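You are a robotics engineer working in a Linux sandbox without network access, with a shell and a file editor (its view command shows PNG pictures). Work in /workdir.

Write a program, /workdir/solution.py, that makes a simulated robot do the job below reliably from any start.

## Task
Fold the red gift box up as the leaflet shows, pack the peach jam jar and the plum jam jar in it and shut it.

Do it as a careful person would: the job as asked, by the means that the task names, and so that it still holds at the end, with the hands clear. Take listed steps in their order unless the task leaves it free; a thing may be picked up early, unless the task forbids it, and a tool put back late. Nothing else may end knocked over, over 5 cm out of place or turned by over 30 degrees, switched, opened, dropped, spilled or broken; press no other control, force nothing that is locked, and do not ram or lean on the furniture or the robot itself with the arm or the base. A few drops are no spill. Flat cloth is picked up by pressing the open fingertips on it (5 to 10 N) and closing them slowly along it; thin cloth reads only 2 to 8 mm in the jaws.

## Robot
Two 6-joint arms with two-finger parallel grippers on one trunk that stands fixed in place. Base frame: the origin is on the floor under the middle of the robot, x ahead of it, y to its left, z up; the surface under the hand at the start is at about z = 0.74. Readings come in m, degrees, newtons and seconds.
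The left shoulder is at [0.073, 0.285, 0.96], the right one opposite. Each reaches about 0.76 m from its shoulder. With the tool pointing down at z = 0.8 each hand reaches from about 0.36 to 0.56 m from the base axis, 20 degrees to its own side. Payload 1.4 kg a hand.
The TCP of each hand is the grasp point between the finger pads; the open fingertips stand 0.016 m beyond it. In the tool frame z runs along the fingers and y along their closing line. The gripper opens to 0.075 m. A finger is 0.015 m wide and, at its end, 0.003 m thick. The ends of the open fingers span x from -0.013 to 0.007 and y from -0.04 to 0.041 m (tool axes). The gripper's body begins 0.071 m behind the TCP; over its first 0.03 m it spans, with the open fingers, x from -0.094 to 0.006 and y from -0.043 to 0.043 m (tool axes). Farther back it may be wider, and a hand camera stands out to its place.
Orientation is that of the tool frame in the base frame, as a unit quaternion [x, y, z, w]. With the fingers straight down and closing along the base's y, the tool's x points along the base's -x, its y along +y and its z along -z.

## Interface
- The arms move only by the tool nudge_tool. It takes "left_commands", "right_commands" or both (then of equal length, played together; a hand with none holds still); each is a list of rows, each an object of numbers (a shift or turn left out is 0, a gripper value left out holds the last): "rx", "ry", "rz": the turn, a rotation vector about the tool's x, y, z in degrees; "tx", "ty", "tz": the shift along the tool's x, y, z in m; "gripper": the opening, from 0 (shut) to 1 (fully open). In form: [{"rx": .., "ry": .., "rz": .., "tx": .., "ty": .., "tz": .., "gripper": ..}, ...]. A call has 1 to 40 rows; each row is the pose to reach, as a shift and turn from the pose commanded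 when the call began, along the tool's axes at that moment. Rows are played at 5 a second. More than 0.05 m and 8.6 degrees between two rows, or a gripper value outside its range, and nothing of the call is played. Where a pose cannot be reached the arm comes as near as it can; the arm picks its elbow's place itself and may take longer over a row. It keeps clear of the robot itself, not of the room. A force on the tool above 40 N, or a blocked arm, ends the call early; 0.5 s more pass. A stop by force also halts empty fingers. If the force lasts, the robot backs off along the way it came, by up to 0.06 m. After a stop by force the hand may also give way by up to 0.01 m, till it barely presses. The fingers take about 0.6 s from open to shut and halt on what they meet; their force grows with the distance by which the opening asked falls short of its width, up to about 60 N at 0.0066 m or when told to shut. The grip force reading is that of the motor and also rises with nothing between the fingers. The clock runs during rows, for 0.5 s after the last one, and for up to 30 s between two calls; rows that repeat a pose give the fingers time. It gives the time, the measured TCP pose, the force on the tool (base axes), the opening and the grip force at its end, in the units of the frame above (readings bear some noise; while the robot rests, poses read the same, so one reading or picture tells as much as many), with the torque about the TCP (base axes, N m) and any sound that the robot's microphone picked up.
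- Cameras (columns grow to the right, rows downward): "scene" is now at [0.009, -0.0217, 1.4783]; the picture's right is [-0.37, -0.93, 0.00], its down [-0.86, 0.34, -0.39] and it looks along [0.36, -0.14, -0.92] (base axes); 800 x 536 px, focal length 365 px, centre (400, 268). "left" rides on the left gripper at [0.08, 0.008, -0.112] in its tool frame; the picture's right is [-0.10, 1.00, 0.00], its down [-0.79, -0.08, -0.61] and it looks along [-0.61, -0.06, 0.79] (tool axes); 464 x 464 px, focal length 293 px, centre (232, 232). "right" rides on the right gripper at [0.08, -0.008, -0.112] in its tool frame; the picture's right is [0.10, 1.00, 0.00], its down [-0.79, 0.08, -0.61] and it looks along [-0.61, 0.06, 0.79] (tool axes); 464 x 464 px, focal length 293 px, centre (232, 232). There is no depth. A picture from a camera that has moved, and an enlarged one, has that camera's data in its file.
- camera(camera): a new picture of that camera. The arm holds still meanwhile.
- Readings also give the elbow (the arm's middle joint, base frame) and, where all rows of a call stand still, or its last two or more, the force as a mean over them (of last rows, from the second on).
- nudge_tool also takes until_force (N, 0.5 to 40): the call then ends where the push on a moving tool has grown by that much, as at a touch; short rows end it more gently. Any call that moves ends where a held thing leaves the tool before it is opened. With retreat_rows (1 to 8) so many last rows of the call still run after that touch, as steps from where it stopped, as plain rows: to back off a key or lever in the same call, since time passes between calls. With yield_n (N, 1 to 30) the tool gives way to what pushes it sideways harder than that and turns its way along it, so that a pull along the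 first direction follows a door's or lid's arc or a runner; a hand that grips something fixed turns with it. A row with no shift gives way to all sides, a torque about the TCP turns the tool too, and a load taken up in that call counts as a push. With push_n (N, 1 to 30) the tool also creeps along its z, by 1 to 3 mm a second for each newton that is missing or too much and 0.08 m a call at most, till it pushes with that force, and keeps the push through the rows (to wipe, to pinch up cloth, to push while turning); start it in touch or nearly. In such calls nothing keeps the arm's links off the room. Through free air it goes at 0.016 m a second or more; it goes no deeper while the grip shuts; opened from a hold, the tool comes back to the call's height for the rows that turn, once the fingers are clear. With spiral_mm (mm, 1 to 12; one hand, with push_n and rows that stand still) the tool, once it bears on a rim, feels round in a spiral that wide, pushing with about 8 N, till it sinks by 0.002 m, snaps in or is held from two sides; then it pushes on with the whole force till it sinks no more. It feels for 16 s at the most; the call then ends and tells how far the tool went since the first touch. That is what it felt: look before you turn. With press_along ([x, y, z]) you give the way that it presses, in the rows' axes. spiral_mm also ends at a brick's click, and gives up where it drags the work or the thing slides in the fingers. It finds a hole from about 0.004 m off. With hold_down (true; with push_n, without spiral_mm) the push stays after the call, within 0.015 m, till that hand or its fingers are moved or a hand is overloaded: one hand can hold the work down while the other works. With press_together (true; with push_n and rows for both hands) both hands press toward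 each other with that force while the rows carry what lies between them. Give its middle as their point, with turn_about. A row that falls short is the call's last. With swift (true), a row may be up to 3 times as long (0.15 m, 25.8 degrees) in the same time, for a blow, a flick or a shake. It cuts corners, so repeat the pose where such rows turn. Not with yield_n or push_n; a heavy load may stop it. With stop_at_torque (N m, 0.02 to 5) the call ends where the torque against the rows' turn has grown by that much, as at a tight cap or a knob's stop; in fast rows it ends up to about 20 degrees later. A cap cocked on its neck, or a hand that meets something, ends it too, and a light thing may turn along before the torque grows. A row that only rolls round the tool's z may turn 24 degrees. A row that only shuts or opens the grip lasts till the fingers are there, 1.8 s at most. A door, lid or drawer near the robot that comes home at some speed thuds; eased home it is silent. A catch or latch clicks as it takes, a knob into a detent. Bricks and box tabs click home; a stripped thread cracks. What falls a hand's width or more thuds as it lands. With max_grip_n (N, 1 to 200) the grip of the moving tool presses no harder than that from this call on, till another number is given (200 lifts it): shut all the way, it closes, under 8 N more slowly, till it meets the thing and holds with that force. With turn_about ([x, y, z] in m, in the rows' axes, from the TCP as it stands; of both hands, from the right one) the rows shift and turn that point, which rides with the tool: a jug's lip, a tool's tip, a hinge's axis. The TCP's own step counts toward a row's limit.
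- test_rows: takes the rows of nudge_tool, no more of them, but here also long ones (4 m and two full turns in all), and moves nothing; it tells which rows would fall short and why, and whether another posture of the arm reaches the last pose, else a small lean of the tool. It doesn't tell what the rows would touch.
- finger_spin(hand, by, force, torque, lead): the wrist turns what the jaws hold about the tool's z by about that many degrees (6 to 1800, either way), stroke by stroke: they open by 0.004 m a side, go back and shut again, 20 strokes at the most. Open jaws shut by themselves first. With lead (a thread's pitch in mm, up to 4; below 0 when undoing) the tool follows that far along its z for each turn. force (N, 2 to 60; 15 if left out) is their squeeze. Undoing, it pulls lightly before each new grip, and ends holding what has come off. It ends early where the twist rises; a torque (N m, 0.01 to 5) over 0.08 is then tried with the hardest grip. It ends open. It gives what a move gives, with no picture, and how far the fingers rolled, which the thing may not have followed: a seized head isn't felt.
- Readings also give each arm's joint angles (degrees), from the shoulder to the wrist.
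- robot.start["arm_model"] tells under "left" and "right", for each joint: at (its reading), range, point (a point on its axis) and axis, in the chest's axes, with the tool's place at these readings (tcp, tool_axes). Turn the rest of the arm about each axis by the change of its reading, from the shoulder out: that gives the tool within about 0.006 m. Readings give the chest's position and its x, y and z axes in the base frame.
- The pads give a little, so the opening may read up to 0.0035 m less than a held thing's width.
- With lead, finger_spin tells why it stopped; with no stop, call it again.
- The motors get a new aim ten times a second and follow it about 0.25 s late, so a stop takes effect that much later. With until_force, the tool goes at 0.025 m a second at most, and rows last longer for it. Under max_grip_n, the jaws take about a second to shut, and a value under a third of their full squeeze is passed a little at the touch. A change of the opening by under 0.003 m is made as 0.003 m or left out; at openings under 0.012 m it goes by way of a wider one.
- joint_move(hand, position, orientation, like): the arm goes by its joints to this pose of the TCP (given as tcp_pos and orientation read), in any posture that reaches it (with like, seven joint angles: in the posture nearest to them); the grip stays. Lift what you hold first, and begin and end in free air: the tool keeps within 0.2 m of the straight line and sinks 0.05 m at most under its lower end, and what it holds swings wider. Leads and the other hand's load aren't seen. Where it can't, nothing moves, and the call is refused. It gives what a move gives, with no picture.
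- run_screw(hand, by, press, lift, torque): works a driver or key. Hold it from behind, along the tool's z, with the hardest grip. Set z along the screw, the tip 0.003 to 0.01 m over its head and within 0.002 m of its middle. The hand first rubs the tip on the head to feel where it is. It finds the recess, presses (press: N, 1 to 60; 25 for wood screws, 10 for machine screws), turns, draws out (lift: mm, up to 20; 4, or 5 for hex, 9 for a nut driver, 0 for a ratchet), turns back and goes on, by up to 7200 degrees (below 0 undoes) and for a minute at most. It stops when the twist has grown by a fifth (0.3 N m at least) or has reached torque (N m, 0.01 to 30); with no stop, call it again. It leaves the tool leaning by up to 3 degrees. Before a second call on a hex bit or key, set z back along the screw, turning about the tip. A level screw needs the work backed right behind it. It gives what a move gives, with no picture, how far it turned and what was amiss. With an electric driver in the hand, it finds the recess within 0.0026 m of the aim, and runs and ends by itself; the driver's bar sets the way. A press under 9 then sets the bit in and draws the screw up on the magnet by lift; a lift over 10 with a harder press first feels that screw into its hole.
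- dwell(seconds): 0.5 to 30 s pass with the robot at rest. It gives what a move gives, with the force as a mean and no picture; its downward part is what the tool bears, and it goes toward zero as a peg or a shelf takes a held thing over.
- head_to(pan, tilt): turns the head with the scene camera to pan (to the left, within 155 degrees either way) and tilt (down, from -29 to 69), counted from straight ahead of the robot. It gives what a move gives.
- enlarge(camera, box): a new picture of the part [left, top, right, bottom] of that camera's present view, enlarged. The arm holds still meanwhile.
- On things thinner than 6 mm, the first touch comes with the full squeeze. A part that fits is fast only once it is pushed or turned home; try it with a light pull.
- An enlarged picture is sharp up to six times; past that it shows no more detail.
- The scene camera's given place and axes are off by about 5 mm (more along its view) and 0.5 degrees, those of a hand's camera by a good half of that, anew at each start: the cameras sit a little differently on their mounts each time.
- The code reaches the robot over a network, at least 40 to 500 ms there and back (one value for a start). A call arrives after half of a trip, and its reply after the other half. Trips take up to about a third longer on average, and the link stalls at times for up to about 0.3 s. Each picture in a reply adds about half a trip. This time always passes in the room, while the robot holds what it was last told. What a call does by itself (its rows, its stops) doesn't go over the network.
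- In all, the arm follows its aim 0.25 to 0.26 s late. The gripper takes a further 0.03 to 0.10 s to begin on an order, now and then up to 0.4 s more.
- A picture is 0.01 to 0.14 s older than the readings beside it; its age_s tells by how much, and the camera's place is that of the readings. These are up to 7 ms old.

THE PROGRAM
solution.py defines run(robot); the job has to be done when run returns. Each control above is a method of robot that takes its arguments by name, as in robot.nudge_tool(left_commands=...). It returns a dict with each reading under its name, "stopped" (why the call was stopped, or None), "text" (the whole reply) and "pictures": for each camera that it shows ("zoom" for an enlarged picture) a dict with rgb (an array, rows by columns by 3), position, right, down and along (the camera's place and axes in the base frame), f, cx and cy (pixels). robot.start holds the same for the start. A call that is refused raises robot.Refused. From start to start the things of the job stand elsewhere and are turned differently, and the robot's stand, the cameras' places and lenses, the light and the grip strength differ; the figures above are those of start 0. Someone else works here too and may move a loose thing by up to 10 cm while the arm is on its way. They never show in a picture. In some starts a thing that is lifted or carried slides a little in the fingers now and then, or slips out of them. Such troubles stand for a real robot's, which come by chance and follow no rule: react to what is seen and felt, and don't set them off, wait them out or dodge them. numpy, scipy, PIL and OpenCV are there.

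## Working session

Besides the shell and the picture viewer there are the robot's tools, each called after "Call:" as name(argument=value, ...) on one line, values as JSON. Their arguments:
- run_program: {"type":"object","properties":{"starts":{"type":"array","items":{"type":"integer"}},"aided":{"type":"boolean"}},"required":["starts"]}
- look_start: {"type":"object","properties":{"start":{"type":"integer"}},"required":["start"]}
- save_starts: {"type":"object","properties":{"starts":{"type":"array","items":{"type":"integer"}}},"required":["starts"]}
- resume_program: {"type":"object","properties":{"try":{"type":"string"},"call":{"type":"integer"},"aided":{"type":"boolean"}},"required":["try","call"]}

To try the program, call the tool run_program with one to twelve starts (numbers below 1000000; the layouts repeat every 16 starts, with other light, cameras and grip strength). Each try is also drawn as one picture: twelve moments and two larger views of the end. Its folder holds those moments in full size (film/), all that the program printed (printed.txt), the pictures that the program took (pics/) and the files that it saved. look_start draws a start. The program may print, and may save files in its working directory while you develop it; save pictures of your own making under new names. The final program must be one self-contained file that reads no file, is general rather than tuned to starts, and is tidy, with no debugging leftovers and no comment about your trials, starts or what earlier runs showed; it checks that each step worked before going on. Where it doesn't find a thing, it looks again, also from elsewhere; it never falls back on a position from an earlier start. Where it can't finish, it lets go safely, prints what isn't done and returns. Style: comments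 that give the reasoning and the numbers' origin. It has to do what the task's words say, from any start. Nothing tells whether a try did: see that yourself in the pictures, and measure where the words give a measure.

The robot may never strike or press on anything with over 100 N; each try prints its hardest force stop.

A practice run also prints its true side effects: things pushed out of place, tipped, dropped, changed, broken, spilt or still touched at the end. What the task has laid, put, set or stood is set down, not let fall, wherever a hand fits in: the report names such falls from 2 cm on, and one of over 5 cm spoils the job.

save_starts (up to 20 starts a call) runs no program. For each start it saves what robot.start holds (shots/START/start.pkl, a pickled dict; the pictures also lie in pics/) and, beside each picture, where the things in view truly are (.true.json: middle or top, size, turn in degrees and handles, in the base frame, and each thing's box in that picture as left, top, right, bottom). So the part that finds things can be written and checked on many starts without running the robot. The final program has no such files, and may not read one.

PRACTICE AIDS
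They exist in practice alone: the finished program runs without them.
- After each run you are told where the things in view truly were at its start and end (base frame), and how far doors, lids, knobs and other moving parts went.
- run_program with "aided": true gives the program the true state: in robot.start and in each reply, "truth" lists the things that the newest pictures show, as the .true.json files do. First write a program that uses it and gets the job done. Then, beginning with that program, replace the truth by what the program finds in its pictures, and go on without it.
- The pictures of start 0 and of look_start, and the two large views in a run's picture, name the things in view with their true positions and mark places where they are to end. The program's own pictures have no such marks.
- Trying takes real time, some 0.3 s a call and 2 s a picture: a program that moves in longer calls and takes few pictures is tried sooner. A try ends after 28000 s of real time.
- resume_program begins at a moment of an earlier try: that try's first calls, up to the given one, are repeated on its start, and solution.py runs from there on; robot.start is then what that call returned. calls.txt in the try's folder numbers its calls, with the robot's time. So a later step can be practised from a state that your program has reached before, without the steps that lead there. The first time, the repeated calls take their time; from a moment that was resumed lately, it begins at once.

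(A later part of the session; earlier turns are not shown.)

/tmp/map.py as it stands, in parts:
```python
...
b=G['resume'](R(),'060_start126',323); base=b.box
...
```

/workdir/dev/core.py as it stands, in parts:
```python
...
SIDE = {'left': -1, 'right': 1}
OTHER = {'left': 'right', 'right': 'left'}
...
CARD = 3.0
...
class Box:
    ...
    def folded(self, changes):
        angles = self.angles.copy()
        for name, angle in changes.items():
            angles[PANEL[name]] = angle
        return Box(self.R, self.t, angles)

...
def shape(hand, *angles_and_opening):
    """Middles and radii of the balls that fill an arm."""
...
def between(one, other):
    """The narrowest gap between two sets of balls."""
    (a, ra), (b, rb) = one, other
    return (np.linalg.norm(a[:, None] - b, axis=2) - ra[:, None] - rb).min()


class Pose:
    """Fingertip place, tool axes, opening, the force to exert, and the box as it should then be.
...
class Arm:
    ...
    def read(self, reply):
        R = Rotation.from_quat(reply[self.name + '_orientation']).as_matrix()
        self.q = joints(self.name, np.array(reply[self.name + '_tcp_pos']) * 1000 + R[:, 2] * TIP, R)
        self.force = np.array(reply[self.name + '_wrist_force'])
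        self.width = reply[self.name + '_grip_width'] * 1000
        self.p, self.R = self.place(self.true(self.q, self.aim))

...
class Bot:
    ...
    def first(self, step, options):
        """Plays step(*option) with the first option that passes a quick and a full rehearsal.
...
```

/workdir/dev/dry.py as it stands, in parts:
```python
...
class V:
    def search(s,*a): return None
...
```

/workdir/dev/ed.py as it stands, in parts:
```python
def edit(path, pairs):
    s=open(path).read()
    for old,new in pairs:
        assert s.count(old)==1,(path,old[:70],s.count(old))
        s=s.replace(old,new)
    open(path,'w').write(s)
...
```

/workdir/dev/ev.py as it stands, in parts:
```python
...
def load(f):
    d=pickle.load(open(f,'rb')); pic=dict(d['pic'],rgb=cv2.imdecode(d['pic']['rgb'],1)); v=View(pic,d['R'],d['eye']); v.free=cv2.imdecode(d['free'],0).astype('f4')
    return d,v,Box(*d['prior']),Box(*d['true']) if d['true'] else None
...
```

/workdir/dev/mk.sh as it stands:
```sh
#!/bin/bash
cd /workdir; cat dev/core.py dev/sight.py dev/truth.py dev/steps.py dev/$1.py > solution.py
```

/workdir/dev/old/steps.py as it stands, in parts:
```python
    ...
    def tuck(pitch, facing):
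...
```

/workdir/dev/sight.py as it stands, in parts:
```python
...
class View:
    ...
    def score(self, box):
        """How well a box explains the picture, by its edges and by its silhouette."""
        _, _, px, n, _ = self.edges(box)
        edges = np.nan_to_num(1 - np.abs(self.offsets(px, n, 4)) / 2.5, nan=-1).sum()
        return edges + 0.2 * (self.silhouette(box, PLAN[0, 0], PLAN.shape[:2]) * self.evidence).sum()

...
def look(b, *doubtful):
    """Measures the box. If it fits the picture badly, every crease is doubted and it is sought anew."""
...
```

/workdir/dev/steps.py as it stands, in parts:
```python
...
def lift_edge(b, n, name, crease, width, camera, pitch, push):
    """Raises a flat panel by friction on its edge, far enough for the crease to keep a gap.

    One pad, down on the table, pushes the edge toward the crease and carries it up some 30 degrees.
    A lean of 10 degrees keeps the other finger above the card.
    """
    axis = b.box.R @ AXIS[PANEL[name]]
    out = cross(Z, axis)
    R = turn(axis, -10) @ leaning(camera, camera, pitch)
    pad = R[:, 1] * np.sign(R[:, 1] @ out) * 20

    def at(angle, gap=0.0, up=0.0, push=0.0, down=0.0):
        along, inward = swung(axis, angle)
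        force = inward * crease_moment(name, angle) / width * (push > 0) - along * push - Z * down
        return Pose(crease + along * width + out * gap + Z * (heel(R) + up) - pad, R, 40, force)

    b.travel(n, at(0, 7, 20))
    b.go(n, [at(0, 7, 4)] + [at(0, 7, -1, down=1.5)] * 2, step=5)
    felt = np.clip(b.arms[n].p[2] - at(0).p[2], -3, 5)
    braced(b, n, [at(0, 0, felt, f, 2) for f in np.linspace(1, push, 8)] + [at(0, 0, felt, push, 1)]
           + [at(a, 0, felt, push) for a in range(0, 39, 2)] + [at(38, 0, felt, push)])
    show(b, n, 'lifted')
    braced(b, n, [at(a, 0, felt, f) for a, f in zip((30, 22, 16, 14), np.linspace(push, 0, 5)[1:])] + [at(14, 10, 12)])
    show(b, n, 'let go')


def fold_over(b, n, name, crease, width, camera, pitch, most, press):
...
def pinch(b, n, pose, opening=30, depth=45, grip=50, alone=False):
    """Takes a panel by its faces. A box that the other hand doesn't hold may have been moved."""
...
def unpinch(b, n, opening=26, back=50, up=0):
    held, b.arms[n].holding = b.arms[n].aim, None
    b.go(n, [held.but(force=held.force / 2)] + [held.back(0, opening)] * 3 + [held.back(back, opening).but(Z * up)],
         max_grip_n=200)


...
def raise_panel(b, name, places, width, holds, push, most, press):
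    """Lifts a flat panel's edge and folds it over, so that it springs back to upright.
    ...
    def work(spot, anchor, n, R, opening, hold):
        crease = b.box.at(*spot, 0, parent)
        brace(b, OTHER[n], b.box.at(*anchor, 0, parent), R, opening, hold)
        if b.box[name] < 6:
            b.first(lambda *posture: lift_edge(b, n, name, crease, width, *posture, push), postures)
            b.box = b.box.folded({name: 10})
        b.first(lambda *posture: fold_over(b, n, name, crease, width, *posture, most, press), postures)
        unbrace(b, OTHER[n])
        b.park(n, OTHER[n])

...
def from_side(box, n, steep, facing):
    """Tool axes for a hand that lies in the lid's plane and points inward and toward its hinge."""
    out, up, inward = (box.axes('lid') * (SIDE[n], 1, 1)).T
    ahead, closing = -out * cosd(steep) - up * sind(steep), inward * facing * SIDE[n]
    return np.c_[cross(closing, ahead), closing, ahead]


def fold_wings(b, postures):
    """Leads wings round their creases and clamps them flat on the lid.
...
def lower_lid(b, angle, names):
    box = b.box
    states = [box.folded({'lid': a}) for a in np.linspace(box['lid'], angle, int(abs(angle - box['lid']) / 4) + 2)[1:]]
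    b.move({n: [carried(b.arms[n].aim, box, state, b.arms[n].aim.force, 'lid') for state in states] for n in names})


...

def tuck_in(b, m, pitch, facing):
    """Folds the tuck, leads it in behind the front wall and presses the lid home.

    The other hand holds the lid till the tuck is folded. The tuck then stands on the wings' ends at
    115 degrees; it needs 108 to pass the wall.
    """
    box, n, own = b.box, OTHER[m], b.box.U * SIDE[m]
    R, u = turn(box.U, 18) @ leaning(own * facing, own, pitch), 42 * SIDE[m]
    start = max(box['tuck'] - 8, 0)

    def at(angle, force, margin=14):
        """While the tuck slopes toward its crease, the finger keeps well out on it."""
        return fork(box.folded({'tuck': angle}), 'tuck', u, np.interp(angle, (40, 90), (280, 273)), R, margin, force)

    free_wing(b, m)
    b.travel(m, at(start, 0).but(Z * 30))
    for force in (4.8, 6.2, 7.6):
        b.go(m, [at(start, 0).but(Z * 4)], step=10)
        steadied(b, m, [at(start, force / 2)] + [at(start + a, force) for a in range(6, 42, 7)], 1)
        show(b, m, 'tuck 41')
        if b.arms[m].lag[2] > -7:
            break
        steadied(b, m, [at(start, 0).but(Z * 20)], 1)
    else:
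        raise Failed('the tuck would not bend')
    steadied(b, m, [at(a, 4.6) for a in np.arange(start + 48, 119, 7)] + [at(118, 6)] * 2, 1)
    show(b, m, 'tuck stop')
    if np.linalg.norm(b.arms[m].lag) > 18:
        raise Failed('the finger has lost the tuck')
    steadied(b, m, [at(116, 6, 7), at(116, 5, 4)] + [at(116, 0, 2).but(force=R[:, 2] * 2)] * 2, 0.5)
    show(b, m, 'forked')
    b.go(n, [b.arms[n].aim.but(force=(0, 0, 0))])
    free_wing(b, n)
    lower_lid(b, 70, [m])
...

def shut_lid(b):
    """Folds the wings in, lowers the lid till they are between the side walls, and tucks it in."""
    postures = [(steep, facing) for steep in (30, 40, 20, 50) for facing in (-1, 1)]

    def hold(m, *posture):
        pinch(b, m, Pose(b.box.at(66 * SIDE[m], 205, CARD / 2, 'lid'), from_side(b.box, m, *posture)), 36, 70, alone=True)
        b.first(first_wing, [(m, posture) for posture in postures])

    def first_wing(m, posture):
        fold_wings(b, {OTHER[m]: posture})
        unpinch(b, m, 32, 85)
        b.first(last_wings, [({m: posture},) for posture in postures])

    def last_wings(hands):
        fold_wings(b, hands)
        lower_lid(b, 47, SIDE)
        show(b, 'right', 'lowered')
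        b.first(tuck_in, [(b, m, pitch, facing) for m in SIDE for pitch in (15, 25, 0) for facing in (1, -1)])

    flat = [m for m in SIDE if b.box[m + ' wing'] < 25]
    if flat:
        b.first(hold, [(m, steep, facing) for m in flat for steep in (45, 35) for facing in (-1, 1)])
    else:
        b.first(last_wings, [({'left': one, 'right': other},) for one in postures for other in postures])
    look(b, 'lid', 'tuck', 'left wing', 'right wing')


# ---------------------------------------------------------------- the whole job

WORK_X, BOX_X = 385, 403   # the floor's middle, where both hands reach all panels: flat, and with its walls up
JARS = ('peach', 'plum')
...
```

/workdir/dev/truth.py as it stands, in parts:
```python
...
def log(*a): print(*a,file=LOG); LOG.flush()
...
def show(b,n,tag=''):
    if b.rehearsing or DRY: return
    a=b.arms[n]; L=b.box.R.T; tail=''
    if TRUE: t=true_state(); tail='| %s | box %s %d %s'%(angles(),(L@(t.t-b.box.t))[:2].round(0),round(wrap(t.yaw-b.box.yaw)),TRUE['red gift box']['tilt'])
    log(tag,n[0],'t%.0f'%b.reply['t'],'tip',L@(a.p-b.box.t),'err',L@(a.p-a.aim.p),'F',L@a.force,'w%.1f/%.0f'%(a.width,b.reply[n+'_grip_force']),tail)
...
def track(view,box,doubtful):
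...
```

```bash
cd /workdir; cat dev/ev.py; cat /tmp/map.py; cat dev/dry.py | head -70
```

```text
# offline evaluation of the tracker on saved looks: ev.py <glob of runs> [mode]
exec(open('/workdir/dev/vis.py').read())
import glob
def load(f):
    d=pickle.load(open(f,'rb')); pic=dict(d['pic'],rgb=cv2.imdecode(d['pic']['rgb'],1)); v=View(pic,d['R'],d['eye']); v.free=cv2.imdecode(d['free'],0).astype('f4')
    return d,v,Box(*d['prior']),Box(*d['true']) if d['true'] else None
def ab(k): return ''.join(w[0] for w in k.split()).upper() if ' ' in k else k
def ang(b): return ' '.join('%s=%.0f'%(ab(k),b[k]) for k in PANEL if abs(b[k])>2.5)
if __name__=='__main__':
    mode=sys.argv[2] if len(sys.argv)>2 else ''; E={}; n=0; t0=time.time()
    for f in sorted(glob.glob('/workdir/runs/%s/data/look*.pkl'%sys.argv[1])):
        d,v,prior,t=load(f)
        if t is None or d['caller']!='look' or prior.apart(t)>140: continue
        db=list(d['doubtful'])
        if mode=='ears': db+=[k for k in PANEL if 'ear' in k and k not in db]
        if mode=='all' or len(db)>10: db=loose_panels(prior)
        if mode=='tip' and len(db)<10: continue
        got,share=track(v,prior,db); n+=1
        e={k:got[k]-t[k] for k in d['fresh'] if 'top' not in k and 'inner' not in k}
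        for k in e: E.setdefault(k,[]).append(e[k])
        E.setdefault('pos',[]).append(got.apart(t))
        bad={ab(k):'%.0f/%.0f'%(got[k],t[k]) for k,x in e.items() if abs(x)>7}
        if bad or got.apart(t)>5+30*(mode=='tip'): print('%.0f'%got['floor'],f.split('/')[3][4:],f[-7:-4],'%.2f'%share,(got.t-t.t)[:2],'%.1f'%wrap(got.yaw-t.yaw),bad)
    print(n,'looks %.1fs each'%((time.time()-t0)/n),{ab(k):'%.1f'%np.percentile(np.abs(x),90) for k,x in E.items()})
import sys,os,re
src=open('/workdir/dev/dry.py').read().split("t0=time.time()")[0]; sys.argv=['x','3']; exec(src)
import itertools
b=G['resume'](R(),'060_start126',323); base=b.box
G['trace']=lambda *a:None
def ok(box,fn):
    saved=[dict(vars(a)) for a in b.arms.values()]; b.box=box; b.rehearsing=os.environ.get('MODE','quick')
    try: fn(b); r='o'
    except G['Unfit'] as e: r=str(e)[0].upper()
    for a,s in zip(b.arms.values(),saved): vars(a).update(s)
    return r
for fold in eval(os.environ['FOLDS']):
    print(fold)
    for x in (360,375,385,395,410,425):
        print(x,' | '.join(' '.join(ok(base.placed(x,y,yaw).folded(fold),G['shut_lid']) for yaw in(-98,-94,-90,-86,-82)) for y in(-15,15)),flush=True)
import sys,pickle,json,os,collections,traceback,time,numpy as np
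src=open('/workdir/solution.py').read(); os.makedirs(f'/tmp/d{os.getpid()}'); os.chdir(f'/tmp/d{os.getpid()}'); G={}; exec(compile(src,'/workdir/solution.py','exec'),G); G['DRY']=True
N=os.environ['ST']=sys.argv[1] if len(sys.argv)==2 else '2'
st=pickle.load(open(f'/workdir/shots/{N}/start.pkl','rb')); st['truth']=list({t['name']:t for f in('scene','left','right') for t in json.load(open(f'/workdir/shots/{N}/pics/000_{f}.true.json'))['things']}.values())
if len(sys.argv)>2:
    x,y,a=map(float,sys.argv[1:4]); st['truth'][0].update(centre=[x/1000,y/1000,.741],yaw=a); st['truth']=[t for t in st['truth'] if 'jar' not in t['name']]
class R:
    start=st; rows=0; calls=0
    def nudge_tool(s,**kw):
        for k,v in kw.items():
            if k.endswith('commands'):
                A=np.array([[0]*6]+[[r[c] for c in('tx','ty','tz','rx','ry','rz')] for r in v]); Rt=G['Rotation'].from_rotvec(A[:,3:],degrees=True)
                d=np.linalg.norm(np.diff(A[:,:3],axis=0),axis=1).max(); a=np.degrees((Rt[:-1].inv()*Rt[1:]).magnitude()).max()
                if d>.05 or a>8.6: print('ROW TOO LONG',d,a)
        R.rows+=len(v) if isinstance(v,list) else max(len(x) for x in kw.values() if isinstance(x,list)); R.calls+=1
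def note(s,r):
    s.clicks+=2
    for a in s.arms.values(): a.width=7 if a.width==3 else a.width
G['Bot'].note=note
g=G; Rp=R
st['text']=''; R.Refused=KeyError; R.joint_move=lambda s,**k:None
def survey(b):
    b.box=g['true_state'](); b.room=float(os.environ.get('ROOM',[590,780,720,620,720,760,625,670,750,600,740,710,770,720,690,680][int(N)%16]))
    b.jars={k.split()[0]:g['gauged'](t) for k,t in g['TRUE'].items() if 'jar' in k}
G['survey']=survey; G['look']=lambda b,*a:None; G['confirm']=lambda b:None; G['find_jars']=lambda b,n:None; G['jarlog']=lambda *a:None
G['hand_view']=lambda b,n:(None,None); G['spot_jar']=lambda v,n,p,f:(p,1)
src_cal=G['calibrate']
class V:
    def search(s,*a): return None
def fakefit(*a): return None,None,np.zeros(1)
G['hand_view']=lambda b,n:(V(),None); G['fit']=fakefit
def shot(b,n,*a): b.arms[n].shots.append(0); G['log']('   no shot ok [] '+n); os.environ.get('SH') and G['log']('shot',n,b.arms[n].command.round(0),b.arms[n].aim.p.round(0))
G['shot']=shot
_tj=G['take_jar']
def take_jar(b,n,name,Rr,h):
    m=b.rehearsing; old=G['JAR_RADIUS']; _go=b.go
    def go(n,poses,**o):
        _go(n,poses,**o)
        if o.get('max_grip_n')==30: b.arms[n].width=54
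    b.go=go
    try: return _tj(b,n,name,Rr,h)
    finally: del b.go
G['take_jar']=take_jar
_pj=G['pack_jar']
def pack_jar(b,name,n): _pj(b,name,n); b.packed[name]=31*G['SIDE'][n]
G['pack_jar']=pack_jar
def trouble(b,w,e): raise e
G['trouble']=trouble

if os.environ.get('WHY'):
    old=G['Bot'].check
    def chk(b,state,moving,box,touch):
        try: old(b,state,moving,box,touch)
        except G['Unfit'] as e:
            fr=[f for f in traceback.extract_stack() if f.filename.endswith('solution.py')]
            if os.environ['WHY'] in [f.name for f in fr]:
                msg=''
                for n in moving:
                    pose,q,cmd,lag=state[n]; c,r=b.arms[n].balls(q,pose.opening); k0=touch
                    if str(e)=='box':
                        d=(box.distance(c)-r)[k0:]; i=d.argmin()+k0; R,t=box.frames(); loc=(c[i]-t[:,None])@R
                        bes=(loc[...,:2]@G['SIDES'][...,:2].transpose(0,2,1)-G['SIDES'][:,None,:,2]).max(2); ab=np.abs(loc[...,2]-1.5)-1.5
                        j=np.hypot(np.maximum(bes,0),np.maximum(ab,0)).argmin()
                        msg+=' %s ball%d %s d=%.1f %s'%(n,i,(pose.R.T@(c[i]-pose.p)).round(0),d.min(),G['PANELS'][j][0])
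                    if str(e)=='joint limit': msg+=' %s %s'%(n,cmd.round(0))
                    if str(e)=='table': i=(c[:,2]-r)[k0:].argmin()+k0; msg+=' ball%d z=%.0f'%(i,c[i,2]-r[i]-740)
                    if str(e)=='wrist load': msg+=' %s'%lag.round(0)
                    if str(e)=='own body': c,r=G['shape'](n,*cmd,pose.opening); dd=(np.hypot(np.maximum(c[:-9,0]-158,0),np.maximum(c[:-9,2]-888,0))-.85*r[:-9]); msg+=' ball%d %s %.0f'%(dd.argmin(),c[dd.argmin()].round(0),dd.min())
                    msg+=' tip %s'%(box.R.T@(pose.p-box.t)).round(0)
                if str(e)=='other arm':
```

```bash
cd /workdir; python3 - <<'E'
import glob,re
for f in sorted(glob.glob('runs/06[02]_start*/log.txt')):
    L=open(f).read().split('\n')
    for i,l in enumerate(L):
        if l.startswith('FIT raise_panel.work [') and '-56.5' in l:
            blk=L[i:i+12]; ck=[x for x in L[:i] if x.startswith('==')][-1]
            lf=[x for x in blk if x.startswith('lifted')]; lg=[x for x in blk if x.startswith('let go')]; ft=[x for x in blk if 'lambda' in x]
            f57=[x for x in blk if re.match('fold 5',x)]
            if not lf: continue
            def fr(x): m=re.search(r'front=(-?\d+)',x[0]) if x else None; return m[1] if m else '0'
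            s=re.sub(r'\s+',' ',lf[0])
            print(f[5:17].replace('_start',' '),re.sub(r'\s+',' ',ck.split('cpu')[1][2:22]).strip()[:17],'|',l.split('[[')[1][:14],ft[0].split('>')[1].replace(' ',''),s[7:8],re.search(r'err \[.*?\]',s)[0],re.search(r'F \[.*?\]',s)[0],'lift',fr(lf),'rest',fr(lg),'fold',fr(f57))
E
```

```text
060 112 [349. -1.] 180 fr | 25.0, -56.5],  [[-1.0,0.0,-0.0],0] l err [-10.8 46.3 5.6] F [-0.4 0.7 -0.1] lift 6 rest 6 fold 0
060 114 [362. -1.] -179 L | 25.0, -56.5],  [[-1.0,-0.01,-0.0],0] l err [ -0.6 -6.2 -10. ] F [ 0.3 -10.7 1. ] lift 28 rest 9 fold 0
060 115 [364. 1.] 0 LFE=- | -25.0, -56.5], [[-1.0,0.01,0.0],0] r err [ 6.6 46.1 4. ] F [ 0.6 -0.6 -0.2] lift 6 rest 6 fold 0
060 116 [448. 76.] -12 |  | -25.0, -56.5], [[-0.98,0.2,0.0],0] r err [ 0.3 -9.8 -15.8] F [ -0. -10.5 -0.1] lift 23 rest 6 fold 0
060 118 [365. 94.] -157 | | 25.0, -56.5],  [[-0.92,-0.39,-0.0],0] l err [-21.8 52.6 14.7] F [ 0.6 -0.3 -1.4] lift 5 rest 5 fold 0
060 119 [391. -88.] 179 | | 25.0, -56.5],  [[-1.0,0.03,-0.0],0] l err [ 1.8 -7.7 -14.5] F [ -0.5 -10. -0.3] lift 23 rest 5 fold 0
060 121 [361. 3.] -179 LB | 25.0, -56.5],  [[-1.0,-0.01,-0.0],0] l err [-10.4 44.5 4.6] F [-1.1 0.3 -1. ] lift 6 rest 6 fold 0
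060 124 [421. -72.] -27 | | -25.0, -56.5], [[-0.89,0.45,0.0],0] r err [17.4 54.6 13.5] F [0.3 0.6 0.3] lift 6 rest 6 fold 0
060 125 [362. 1.] 0 LFE=- | -25.0, -56.5], [[-1.0,0.0,0.0],0] r err [ 8.6 46.8 7. ] F [-1.6 -1.3 -0.4] lift 5 rest 5 fold 0
060 126 [369. 64.] 176 |  | 25.0, -56.5],  [[-1.0,0.07,-0.0],0] l err [-1. 41.5 2.2] F [-0.6 -0.9 0.2] lift 6 rest 6 fold 0
060 127 [380. -68.] -7 |  | -25.0, -56.5], [[-0.99,0.13,0.0],0] r err [ 9.6 43.8 6.2] F [-0.5 -0.6 -0.8] lift 5 rest 5 fold 0
062 129 [468. 16.] 17 | j | -25.0, -56.5], [[-0.96,-0.29,0.0],0] r err [ 1.5 -8.1 -17.8] F [ 1.2 -10.3 -0.5] lift 19 rest 4 fold 41
062 130 [360. -1.] -179 f | 25.0, -56.5],  [[-1.0,-0.02,-0.0],0] l err [ -0.9 -5.8 -10.2] F [ 0.3 -10.6 1.4] lift 28 rest 8 fold 49
062 131 [364. 2.] 0 LFE=- | -25.0, -56.5], [[-1.0,0.0,0.0],0] r err [ 9.1 46.2 6.2] F [-0.5 -0.2 0.4] lift 4 rest 4 fold 6
062 131 [364. 2.] 0 front | -25.0, -56.5], [[-1.0,0.0,0.0],0] r err [-0.8 0.3 -6.2] F [-3.3 -9.9 1.7] lift 39 rest 17 fold 56
062 133 [376. 3.] -1 LBE= | -25.0, -56.5], [[-1.0,0.01,0.0],0] r err [ 1.4 -6.1 -11.1] F [ 0.1 -10.6 0.9] lift 26 rest 8 fold 47
062 134 [368. 97.] -157 | | 25.0, -56.5],  [[-0.92,-0.4,-0.0],0] l err [-20. 53.9 15.6] F [ 0.4 0.4 -0.8] lift 0 rest 0 fold 0
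062 134 [368. 97.] -157 R | 25.0, -56.5],  [[-0.92,-0.4,-0.0],0] l err [-21.7 51.8 14.8] F [-0.7 -0.1 -0.4] lift 6 rest 6 fold 46
062 135 [391. -88.] 178 | | 25.0, -56.5],  [[-1.0,0.03,-0.0],0] l err [ 1.2 -8.9 -16.9] F [ 0.3 -10.1 -0.5] lift 21 rest 5 fold 38
062 136 [434. 89.] 155 | | 25.0, -56.5],  [[-0.91,0.42,-0.0],0] l err [ 0.6 13.6 -9.4] F [-1. -2.4 -0.7] lift 5 rest 5 fold 47
062 137 [359. 4.] -179 LB | 25.0, -56.5],  [[-1.0,-0.02,-0.0],0] l err [-12.2 46. 8. ] F [-0.3 -0.1 -0.5] lift 6 rest 6 fold 43
062 138 [375. 2.] -180 RB | 50.0, -56.5],  [[-1.0,-0.01,-0.0],0] l err [-13.1 49.1 8.7] F [-0.8 0.3 -0.3] lift 0 rest 0 fold 0
062 139 [366. 1.] 0 LFE=- | -25.0, -56.5], [[-1.0,0.0,0.0],0] r err [ 0.4 -7.6 -11.6] F [ 0.2 -10.4 1.2] lift 27 rest 8 fold 48
062 141 [362. -1.] 0 LFE= | -25.0, -56.5], [[-1.0,-0.0,0.0],0] r err [ 8.3 46.1 4.2] F [ 1.2 -0.3 0.3] lift 5 rest 5 fold 43
062 142 [368. 63.] 176 |  | 25.0, -56.5],  [[-1.0,0.07,-0.0],0] l err [-1.1 40.7 2.5] F [ 0.4 0.3 -0.9] lift 7 rest 7 fold 49
```

```bash
cd /workdir; export OMP_NUM_THREADS=1; cat dev/vis.py; cat > /tmp/e1.py <<'E'
import sys; sys.argv=['x']; __name__='m'
exec(open('/workdir/dev/ev.py').read())
ims=[]
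for r,k in (('129',41),('129',44),('142',33),('142',36),('142',37)):
    d,v,prior,t=load(f'/workdir/runs/062_start{r}/data/look{k:03d}.pkl')
    got,share=track(v,prior,d['doubtful'])
    print(r,k,'prior',prior['lid'].round(),prior['tuck'].round(),'got',got['lid'].round(),got['tuck'].round(),'%.2f'%share,round(v.score(got)),'true',t['lid'].round(),t['tuck'].round(),round(v.score(t)))
    for lid in range(10,80,8):
        print('   ',lid,[round(v.score(got.folded({'lid':lid,'tuck':a}))) for a in (-20,0,20,40,60,90)])
    im=cv2.imdecode(d['pic']['rgb'],1)[...,::-1].copy(); ims.append(cv2.resize(im,(420,int(420*im.shape[0]/im.shape[1])))[:420])
H=max(i.shape[0] for i in ims); cv2.imwrite('/workdir/pics/m.png',np.hstack([np.pad(i,((0,H-i.shape[0]),(0,0),(0,0))) for i in ims[:4]]))
E
python3 /tmp/e1.py
```

```text
import pickle,sys,os,json,time,numpy as np,cv2
np.set_printoptions(precision=1,suppress=True,linewidth=200)
exec(compile(open('/workdir/dev/core.py').read(),'/workdir/dev/core.py','exec')); exec(compile(open('/workdir/dev/sight.py').read(),'/workdir/dev/sight.py','exec'))
def draw(v,box,scale=1,text=''):
    im=cv2.resize((v.rgb*(.6+.4*v.free[...,None])).astype('u1'),None,fx=scale,fy=scale,interpolation=cv2.INTER_CUBIC); i,P,px,n,z=v.edges(box)
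    for p,d in zip(px,v.offsets(px,n,2)): cv2.circle(im,tuple(np.round(((p+.5)*scale-.5)*16).astype(int).tolist()),18,(0,255,0) if abs(d)<1.5 else (0,120,255),-1,shift=4)
    cv2.putText(im,text,(4,16),0,.5,(255,255,0),1); return im[...,::-1]
def sheet(ims,cols,w):
    ims=[cv2.resize(i,(w,int(i.shape[0]*w/i.shape[1])),interpolation=cv2.INTER_AREA) for i in ims]; h=max(i.shape[0] for i in ims)
    ims=[np.pad(i,((0,h-i.shape[0]),(0,0),(0,0))) for i in ims]; ims+=[ims[0]*0]*(-len(ims)%cols)
    cv2.imwrite('/workdir/pics/m.png',np.vstack([np.hstack(ims[k:k+cols]) for k in range(0,len(ims),cols)]))
def balls_of(r):
    arms=[Arm(n,r) for n in SIDE]; return [shape(a.name,*a.q,a.width) for a in arms]
def true_box(things):
    t=[t for t in things if t['name']=='red gift box'][0]; return Box(turn(Z,t['yaw']),(t['centre'][0]*1000,t['centre'][1]*1000,TABLE))
129 41 prior 47.0 41.0 got 34.0 80.0 0.23 254 true 27.0 1.0 208
    10 [97, 97, 97, 41, 72, 51]
    18 [87, 82, 32, 30, 38, 66]
    26 [120, 125, 125, 135, 156, 196]
    34 [166, 260, 196, 201, 201, 258]
    42 [158, 128, 160, 177, 181, 229]
    50 [147, 164, 179, 201, 236, 236]
    58 [-13, 4, 26, 38, 88, 86]
    66 [12, 75, 54, 64, 104, 104]
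    74 [100, 77, 102, 88, 96, 129]
129 44 prior 47.0 123.0 got 52.0 67.0 0.26 189 true 27.0 1.0 274
    10 [-23, -23, -23, -45, -76, -76]
    18 [-33, -36, -43, -97, -91, -75]
    26 [-25, -39, -54, -42, -35, 42]
    34 [4, 104, 80, 67, 79, 139]
    42 [131, 102, 113, 119, 125, 183]
    50 [131, 138, 136, 146, 162, 207]
    58 [-56, -50, -34, 12, 64, 22]
    66 [-22, -8, 57, 51, 94, 75]
    74 [-1, 60, 103, 117, 100, 51]
142 33 prior 47.0 41.0 got 30.0 82.0 0.36 277 true 27.0 1.0 296
    10 [73, 73, 73, 47, 45, 49]
    18 [97, 96, 56, 34, 47, 62]
    26 [93, 69, 67, 90, 121, 169]
    34 [104, 131, 124, 157, 175, 229]
    42 [114, 119, 134, 166, 179, 219]
    50 [59, 78, 101, 119, 182, 168]
    58 [-27, 3, 88, 38, 90, 82]
    66 [6, 55, 43, 97, 93, 95]
    74 [49, 40, 92, 76, 83, 92]
142 36 prior 90.0 90.0 got 43.0 72.0 0.63 374 true 47.0 -19.0 251
    10 [89, 89, 88, 34, 42, 67]
    18 [75, 68, 56, 45, 85, 64]
    26 [92, 119, 148, 153, 148, 218]
    34 [157, 225, 234, 260, 276, 325]
    42 [316, 279, 290, 320, 323, 369]
    50 [198, 205, 210, 266, 237, 263]
    58 [101, 139, 105, 107, 156, 158]
    66 [138, 107, 103, 101, 104, 157]
    74 [122, 166, 93, 84, 95, 175]
142 37 prior 90.0 90.0 got 49.0 43.0 0.67 416 true 50.0 -17.0 242
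    10 [133, 133, 133, 89, 78, 83]
    18 [107, 103, 71, 86, 57, 99]
    26 [113, 107, 135, 103, 113, 182]
    34 [153, 252, 256, 238, 257, 330]
    42 [261, 256, 288, 292, 300, 347]
    50 [351, 250, 259, 323, 292, 297]
    58 [132, 149, 127, 123, 176, 177]
    66 [163, 136, 137, 139, 140, 194]
    74 [124, 168, 97, 91, 102, 181]
```

View /workdir/pics/m.png

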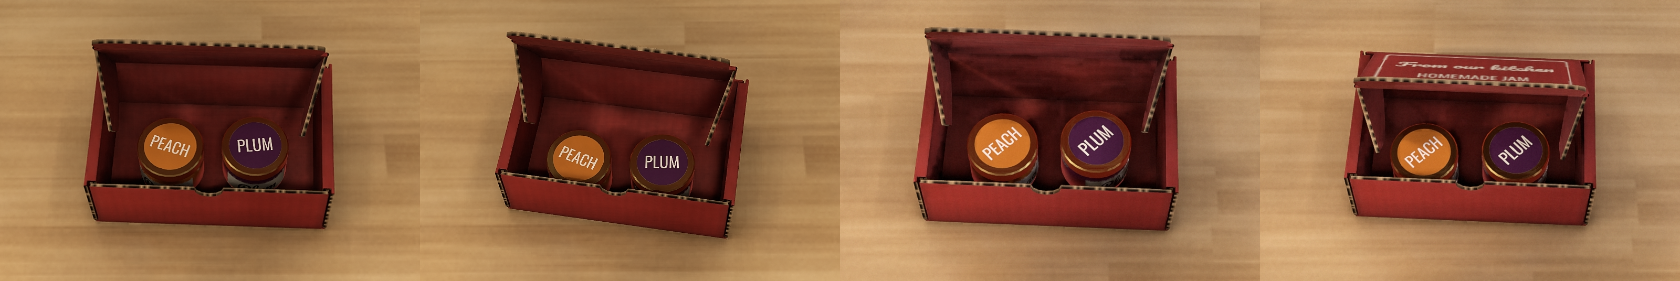

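```bash
cd /workdir; export OMP_NUM_THREADS=1; cp dev/steps.py dev/old/steps_062.py; cp dev/sight.py dev/old/sight_062.py; cp dev/core.py dev/old/core_062.py
python3 - <<'E'
import sys; sys.path.insert(0,'dev')
from ed import *
edit('dev/steps.py',[
("""    A lean of 10 degrees keeps the other finger above the card.
    \"\"\"""","""    A lean of 10 degrees keeps the other finger above the card. Tells whether the edge went along.
    \"\"\""""),
("""    show(b, n, 'lifted')
""","""    show(b, n, 'lifted')
    carried_up = np.linalg.norm(b.arms[n].lag) < 15
"""),
("""    show(b, n, 'let go')
""","""    show(b, n, 'let go')
    return carried_up
"""),
("""        if b.box[name] < 6:
            b.first(lambda *posture: lift_edge(b, n, name, crease, width, *posture, push), postures)
            b.box = b.box.folded({name: 10})
""","""        if b.box[name] < 14:
            b.box = b.box.folded({name: 0})
            for _ in range(3):   # an edge that has slipped off stays up a little, and then gives a better hold
                if b.first(lambda *posture: lift_edge(b, n, name, crease, width, *posture, push), postures):
                    break
            b.box = b.box.folded({name: 10})
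"""),
("""def tuck_in(b, m, pitch, facing):""","""def tuck_in(b, m, start, pitch, facing):"""),
("""    start = max(box['tuck'] - 8, 0)

    def at(angle, force, margin=14):""","""
    def at(angle, force, margin=14):"""),
("""[at(start + a, force) for a in range(6, 42, 7)]""","""[at(a, force) for a in range(start + 6, 42, 7)]"""),
("""np.arange(start + 48, 119, 7)""","""range(48, 119, 7)"""),
])
between('dev/steps.py','def shut_lid(b):',"    look(b, 'lid', 'tuck', 'left wing', 'right wing')",'''def shut_lid(b):
    """Folds the wings in, lowers the lid till they are between the side walls, and tucks it in."""
    postures = [(steep, facing) for steep in (30, 40, 20, 50) for facing in (-1, 1)]
    # The hand that holds the lid last turns its fingers' straight edge to the tuck. The slanting one would bar it.
    holding = [(30, -1), (25, -1), (20, -1), (35, -1), (14, -1)]
    # A half open lid is seen edge on, so after a first attempt the tuck may have any angle, even outward.
    start = 0 if b.box['lid'] < 15 else -21
    b.box = b.box.folded({'tuck': start})

    def hold(m, *posture):
        pinch(b, m, Pose(b.box.at(66 * SIDE[m], 205, CARD / 2, 'lid'), from_side(b.box, m, *posture)), 36, 70, alone=True)
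        b.first(first_wing, [(m, posture) for posture in holding])

    def first_wing(m, posture):
        fold_wings(b, {OTHER[m]: posture})
        unpinch(b, m, 32, 85)
        b.first(last_wings, [(m, {m: posture}) for posture in postures])

    def last_wings(m, hands):
        fold_wings(b, hands)
        lower_lid(b, 47, SIDE)
        show(b, 'right', 'lowered')
        b.first(tuck_in, [(b, m, start, pitch, facing) for pitch in (15, 25, 0) for facing in (1, -1)])

    flat = [m for m in SIDE if b.box[m + ' wing'] < 25]
    if flat:
        b.first(hold, [(m, steep, facing) for steep in (45, 35) for facing in (-1, 1) for m in flat])
    else:
        b.first(last_wings, [(m, {m: one, OTHER[m]: other}) for other in holding for one in postures for m in SIDE])
''')
E
cat dev/ed.py; sed -n '/^def shut_lid/,/^# ---/p' dev/steps.py | tail -12; dev/mk.sh all; sed -i "s/'060_start126',323/'062_start129',329/" /tmp/map.py; time FOLDS="[{}]" python3 /tmp/map.py
```

```text
def edit(path, pairs):
    s=open(path).read()
    for old,new in pairs:
        assert s.count(old)==1,(path,old[:70],s.count(old))
        s=s.replace(old,new)
    open(path,'w').write(s)
def between(path,a,z,new):
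    s=open(path).read(); i=s.index(a); j=s.index(z,i); open(path,'w').write(s[:i]+new+s[j:])
        show(b, 'right', 'lowered')
        b.first(tuck_in, [(b, m, start, pitch, facing) for pitch in (15, 25, 0) for facing in (1, -1)])

    flat = [m for m in SIDE if b.box[m + ' wing'] < 25]
    if flat:
        b.first(hold, [(m, steep, facing) for steep in (45, 35) for facing in (-1, 1) for m in flat])
    else:
        b.first(last_wings, [(m, {m: one, OTHER[m]: other}) for other in holding for one in postures for m in SIDE])
    look(b, 'lid', 'tuck', 'left wing', 'right wing')


# ---------------------------------------------------------------- the whole job
{}
360 J J o o J | J J o o J
375 J o o o o | J o o o o
385 J o o o o | J o o o o
395 o o o o o | o o o o o
410 o o o o o | O o o o o
425 O o o o o | O o o o o
real	1m5.956s
user	1m5.889s
sys	0m0.052s
```

```bash
cd /workdir; export OMP_NUM_THREADS=1; (CK=062_start129:329 python3 dev/dry.py 1 2>&1 | grep -v '^   no' | tail -12; CK=062_start142:288 python3 dev/dry.py 14 2>&1 | grep -v '^   no' | tail -12) & (time FOLDS="[{'lid':27,'left wing':100,'right wing':100},{'lid':50,'left wing':102,'right wing':102}]" python3 /tmp/map.py); wait
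```

```text
-- shut_lid [404.   5.] -90 front=90 back=90 LFE=97 LBE=97 LO=89 LT=74 LI=95 RFE=95 RBE=101 RO=89 RT=77 RI=98
    no {'shut_lid.hold:joint limit': 1}
FIT shut_lid.hold ['right', 45, -1] 
FIT shut_lid.first_wing ['right', [30, -1]] 
    no {'shut_lid.last_wings:joint limit': 1, 'shut_lid.last_wings:box': 1}
FIT shut_lid.last_wings ['right', {'right': (40, -1)}] 
FIT tuck_in ['.', 'right', 0, 15, 1] 
-- done [404.   5.] -90 front=90 back=90 lid=90 tuck=90 LFE=97 LBE=97 LO=89 LT=74 LI=95 LW=92 RFE=95 RBE=101 RO=89 RT=77 RI=98 RW=172

rows 291 calls 30 sim~ 85.2 cpu 4
{'lid': 27, 'left wing': 100, 'right wing': 100}
360 B B o o J | B B o o J
-- shut_lid [404.   5.] -91 front=90 back=90 LFE=92 LBE=100 LO=89 LT=79 LI=98 RFE=95 RBE=100 RO=89 RT=79 RI=98
    no {'shut_lid.hold:joint limit': 1}
FIT shut_lid.hold ['right', 45, -1] 
FIT shut_lid.first_wing ['right', [30, -1]] 
    no {'shut_lid.last_wings:joint limit': 3, 'shut_lid.last_wings:box': 2}
FIT shut_lid.last_wings ['right', {'right': (20, 1)}] 
FIT tuck_in ['.', 'right', 0, 15, 1] 
-- done [404.   5.] -91 front=90 back=90 lid=90 tuck=90 LFE=92 LBE=100 LO=89 LT=79 LI=98 LW=92 RFE=95 RBE=100 RO=89 RT=79 RI=98 RW=172

rows 304 calls 30 sim~ 87.80000000000001 cpu 4
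375 B o o o o | B o o o o
385 o o o o o | o o o o o
395 o o o o o | o o o o o
410 o o o o o | o o o o o
425 o o o o o | o o o o o
{'lid': 50, 'left wing': 102, 'right wing': 102}
360 J J o o J | J J J o J
375 J J o o J | B J o o J
385 J o o o J | B B o o o
395 J o o o o | B B o o o
410 o o o o o | B o o o o
425 o o o o o | o o o o o
real	0m35.011s
user	0m34.848s
sys	0m0.059s
```

```bash
cd /workdir; for s in 130 131 133 134 135 136 137 139 141; do echo "## $s"; grep -E 'SEE-BAD|TROUBLE' runs/062_start$s/log.txt | cut -c1-170; grep -E '^(see|SEE-BAD) look' runs/062_start$s/log.txt | awk '{printf "%s ", $4}'; echo; tail -1 runs/062_start$s/log.txt | cut -c1-150; done; ls runs/062_start135
```

```text
## 130
TROUBLE shift_jar Moved('the plum jar has been moved') t100 [('shift_jar', 1418), ('carry', 1411), ('take_jar', 1385)]
TROUBLE shift_jar Moved('the plum jar has been moved') t121 [('shift_jar', 1418), ('carry', 1411), ('take_jar', 1385)]
0.88 0.88 0.88 0.88 0.89 0.88 0.92 0.94 0.93 0.93 0.95 0.93 0.88 0.84 0.94 0.93 0.92 0.83 0.82 0.68 0.64 0.63 0.78 
== done call 372 t859 cpu73 [411.   6.] -93 front=89 back=92 lid=91 tuck=90 LFE=96 LBE=102 LO=90 LT=80 LI=100 LW=105 RFE=96 RBE=99 RO=89 RT=79 RI=99 R
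## 131
SEE-BAD look 20 0.89 [0.8 0. ] 0.0 {'LT': 3, 'LBE': 14}
SEE-BAD look 22 0.86 [ 0.5 -0.7] -0.3 {'RT': 3, 'LBE': 14}
SEE-BAD look 29 0.92 [0.7 0. ] 0.2 {'LO': -4, 'LBE': 12}
TROUBLE pack_jar Moved('the plum jar has been moved') t746 [('pack_jar', 1676), ('carry', 1664), ('take_jar', 1385)]
0.89 0.90 0.91 0.92 0.91 0.92 0.91 0.90 0.90 0.91 0.95 0.89 0.86 0.94 0.93 0.93 0.92 0.85 0.71 0.72 0.69 0.68 0.79 
== done call 360 t872 cpu56 [408.  -2.] -92 front=89 back=92 lid=91 tuck=90 LFE=92 LBE=98 LO=89 LT=78 LI=99 LW=70 RFE=98 RBE=99 RO=89 RT=80 RI=99 RW=7
## 133
0.91 0.90 0.91 0.88 0.88 0.90 0.89 0.89 0.91 0.90 0.84 0.83 0.87 0.87 0.82 0.82 0.71 0.67 0.65 0.83 
== done call 337 t802 cpu63 [408.  -2.] -94 front=89 back=92 lid=91 tuck=90 LFE=96 LBE=97 LO=96 LT=81 LI=99 LW=105 RFE=99 RBE=100 RO=89 RT=79 RI=98 RW
## 134
SEE-BAD look 4 0.93 [-0.1  0.1] -0.0 {'RFE': -33}
0.94 0.94 0.93 0.94 0.92 0.93 0.93 0.90 0.92 0.92 0.84 0.84 0.83 0.86 0.82 0.83 0.66 0.63 0.64 0.82 
== done call 340 t817 cpu55 [409.   1.] -95 front=89 back=91 lid=91 tuck=85 LFE=94 LBE=101 LO=89 LT=77 LI=97 LW=105 RFE=97 RBE=100 RO=96 RT=81 RI=99 R
## 135
SEE-BAD look 25 0.71 [1.9 0.4] 0.1 {'RO': 13, 'LT': -10, 'RT': -10}
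SEE-BAD look 28 0.69 [1.5 0.1] -0.4 {'RO': 12, 'LT': -11, 'RT': -10}
SEE-BAD look 31 0.67 [1.4 0.3] -0.2 {'RO': 13, 'LT': -12, 'RT': -10}
SEE-BAD look 33 0.76 [ 1.5 -0.9] -0.6 {'RO': 13, 'LT': -13, 'RI': 10, 'RT': -10}
0.95 0.96 0.92 0.84 0.83 0.83 0.85 0.83 0.85 0.83 0.83 0.84 0.82 0.84 0.87 0.71 0.69 0.67 0.76 
== done call 334 t824 cpu52 [406.  -5.] -92 front=89 back=91 lid=91 tuck=90 LFE=91 LBE=91 LO=89 LT=78 LI=97 LW=105 RFE=92 RBE=96 RO=103 RT=81 RI=99 RW
## 136
TROUBLE shift_jar Moved('the peach jar has been moved') t90 [('shift_jar', 1418), ('carry', 1411), ('take_jar', 1385)]
0.95 0.95 0.96 0.93 0.93 0.92 0.89 0.89 0.87 0.86 0.88 0.87 0.86 0.87 0.90 0.85 0.90 0.74 0.69 0.68 0.83 
== done call 346 t875 cpu59 [411.  -4.] -94 front=89 back=91 lid=91 tuck=90 LFE=97 LBE=98 LO=89 LT=78 LI=97 LW=105 RFE=97 RBE=99 RO=89 RT=80 RI=99 RW=
## 137
SEE-BAD confirm 5 0.23 [18.4 -3.9] 5.5 
SEE-BAD look 18 0.87 [0.4 0.6] 0.2 {'LBE': 15, 'LW': -3}
SEE-BAD look 26 0.92 [0.2 0.4] 0.5 {'RBE': 3, 'lid': 10, 'back': 3, 'tuck': 7}
SEE-BAD look 27 0.95 [0.1 0.4] 0.6 {'RBE': 3, 'lid': 11, 'tuck': 9}
SEE-BAD look 28 0.74 [-0.3  0.9] -0.5 {'LBE': 12, 'LO': -4, 'lid': 6, 'LT': 3, 'back': -3, 'tuck': 9, 'LW': -4}
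TROUBLE pack_jar Moved('the plum jar has been moved') t740 [('pack_jar', 1676), ('carry', 1664), ('take_jar', 1385)]
TROUBLE retreat Unfit('own body') t740 [('retreat', 1849), ('let_go', 1840)]
0.89 0.90 0.86 0.90 0.90 0.90 0.90 0.89 0.90 0.95 0.87 0.88 0.91 0.93 0.92 0.95 0.74 0.86 0.74 0.70 0.69 0.68 0.78 
== done call 352 t866 cpu57 [413.  -3.] -93 front=89 back=92 lid=91 tuck=90 LFE=92 LBE=98 LO=89 LT=80 LI=100 LW=105 RFE=96 RBE=95 RO=89 RT=78 RI=98 RW
## 139
0.88 0.88 0.89 0.95 0.93 0.93 0.89 0.93 0.93 0.94 0.95 0.85 0.85 0.94 0.93 0.89 0.91 0.82 0.73 0.67 0.67 0.82 
== done call 364 t854 cpu64 [404.   5.] -93 front=89 back=92 lid=91 tuck=90 LFE=98 LBE=102 LO=89 LT=79 LI=99 LW=105 RFE=93 RBE=97 RO=89 RT=79 RI=98 RW
## 141
0.88 0.89 0.85 0.91 0.89 0.90 0.89 0.91 0.91 0.91 0.91 0.88 0.87 0.94 0.93 0.87 0.90 0.84 0.71 0.71 0.68 0.74 
== done call 361 t808 cpu64 [403.  -1.] -94 front=89 back=92 lid=91 tuck=90 LFE=91 LBE=98 LO=90 LT=79 LI=99 LW=105 RFE=97 RBE=96 RO=89 RT=80 RI=99 RW=
calls.txt
ck
data
film
film.png
log.txt
pics
printed.txt
solution.py
```

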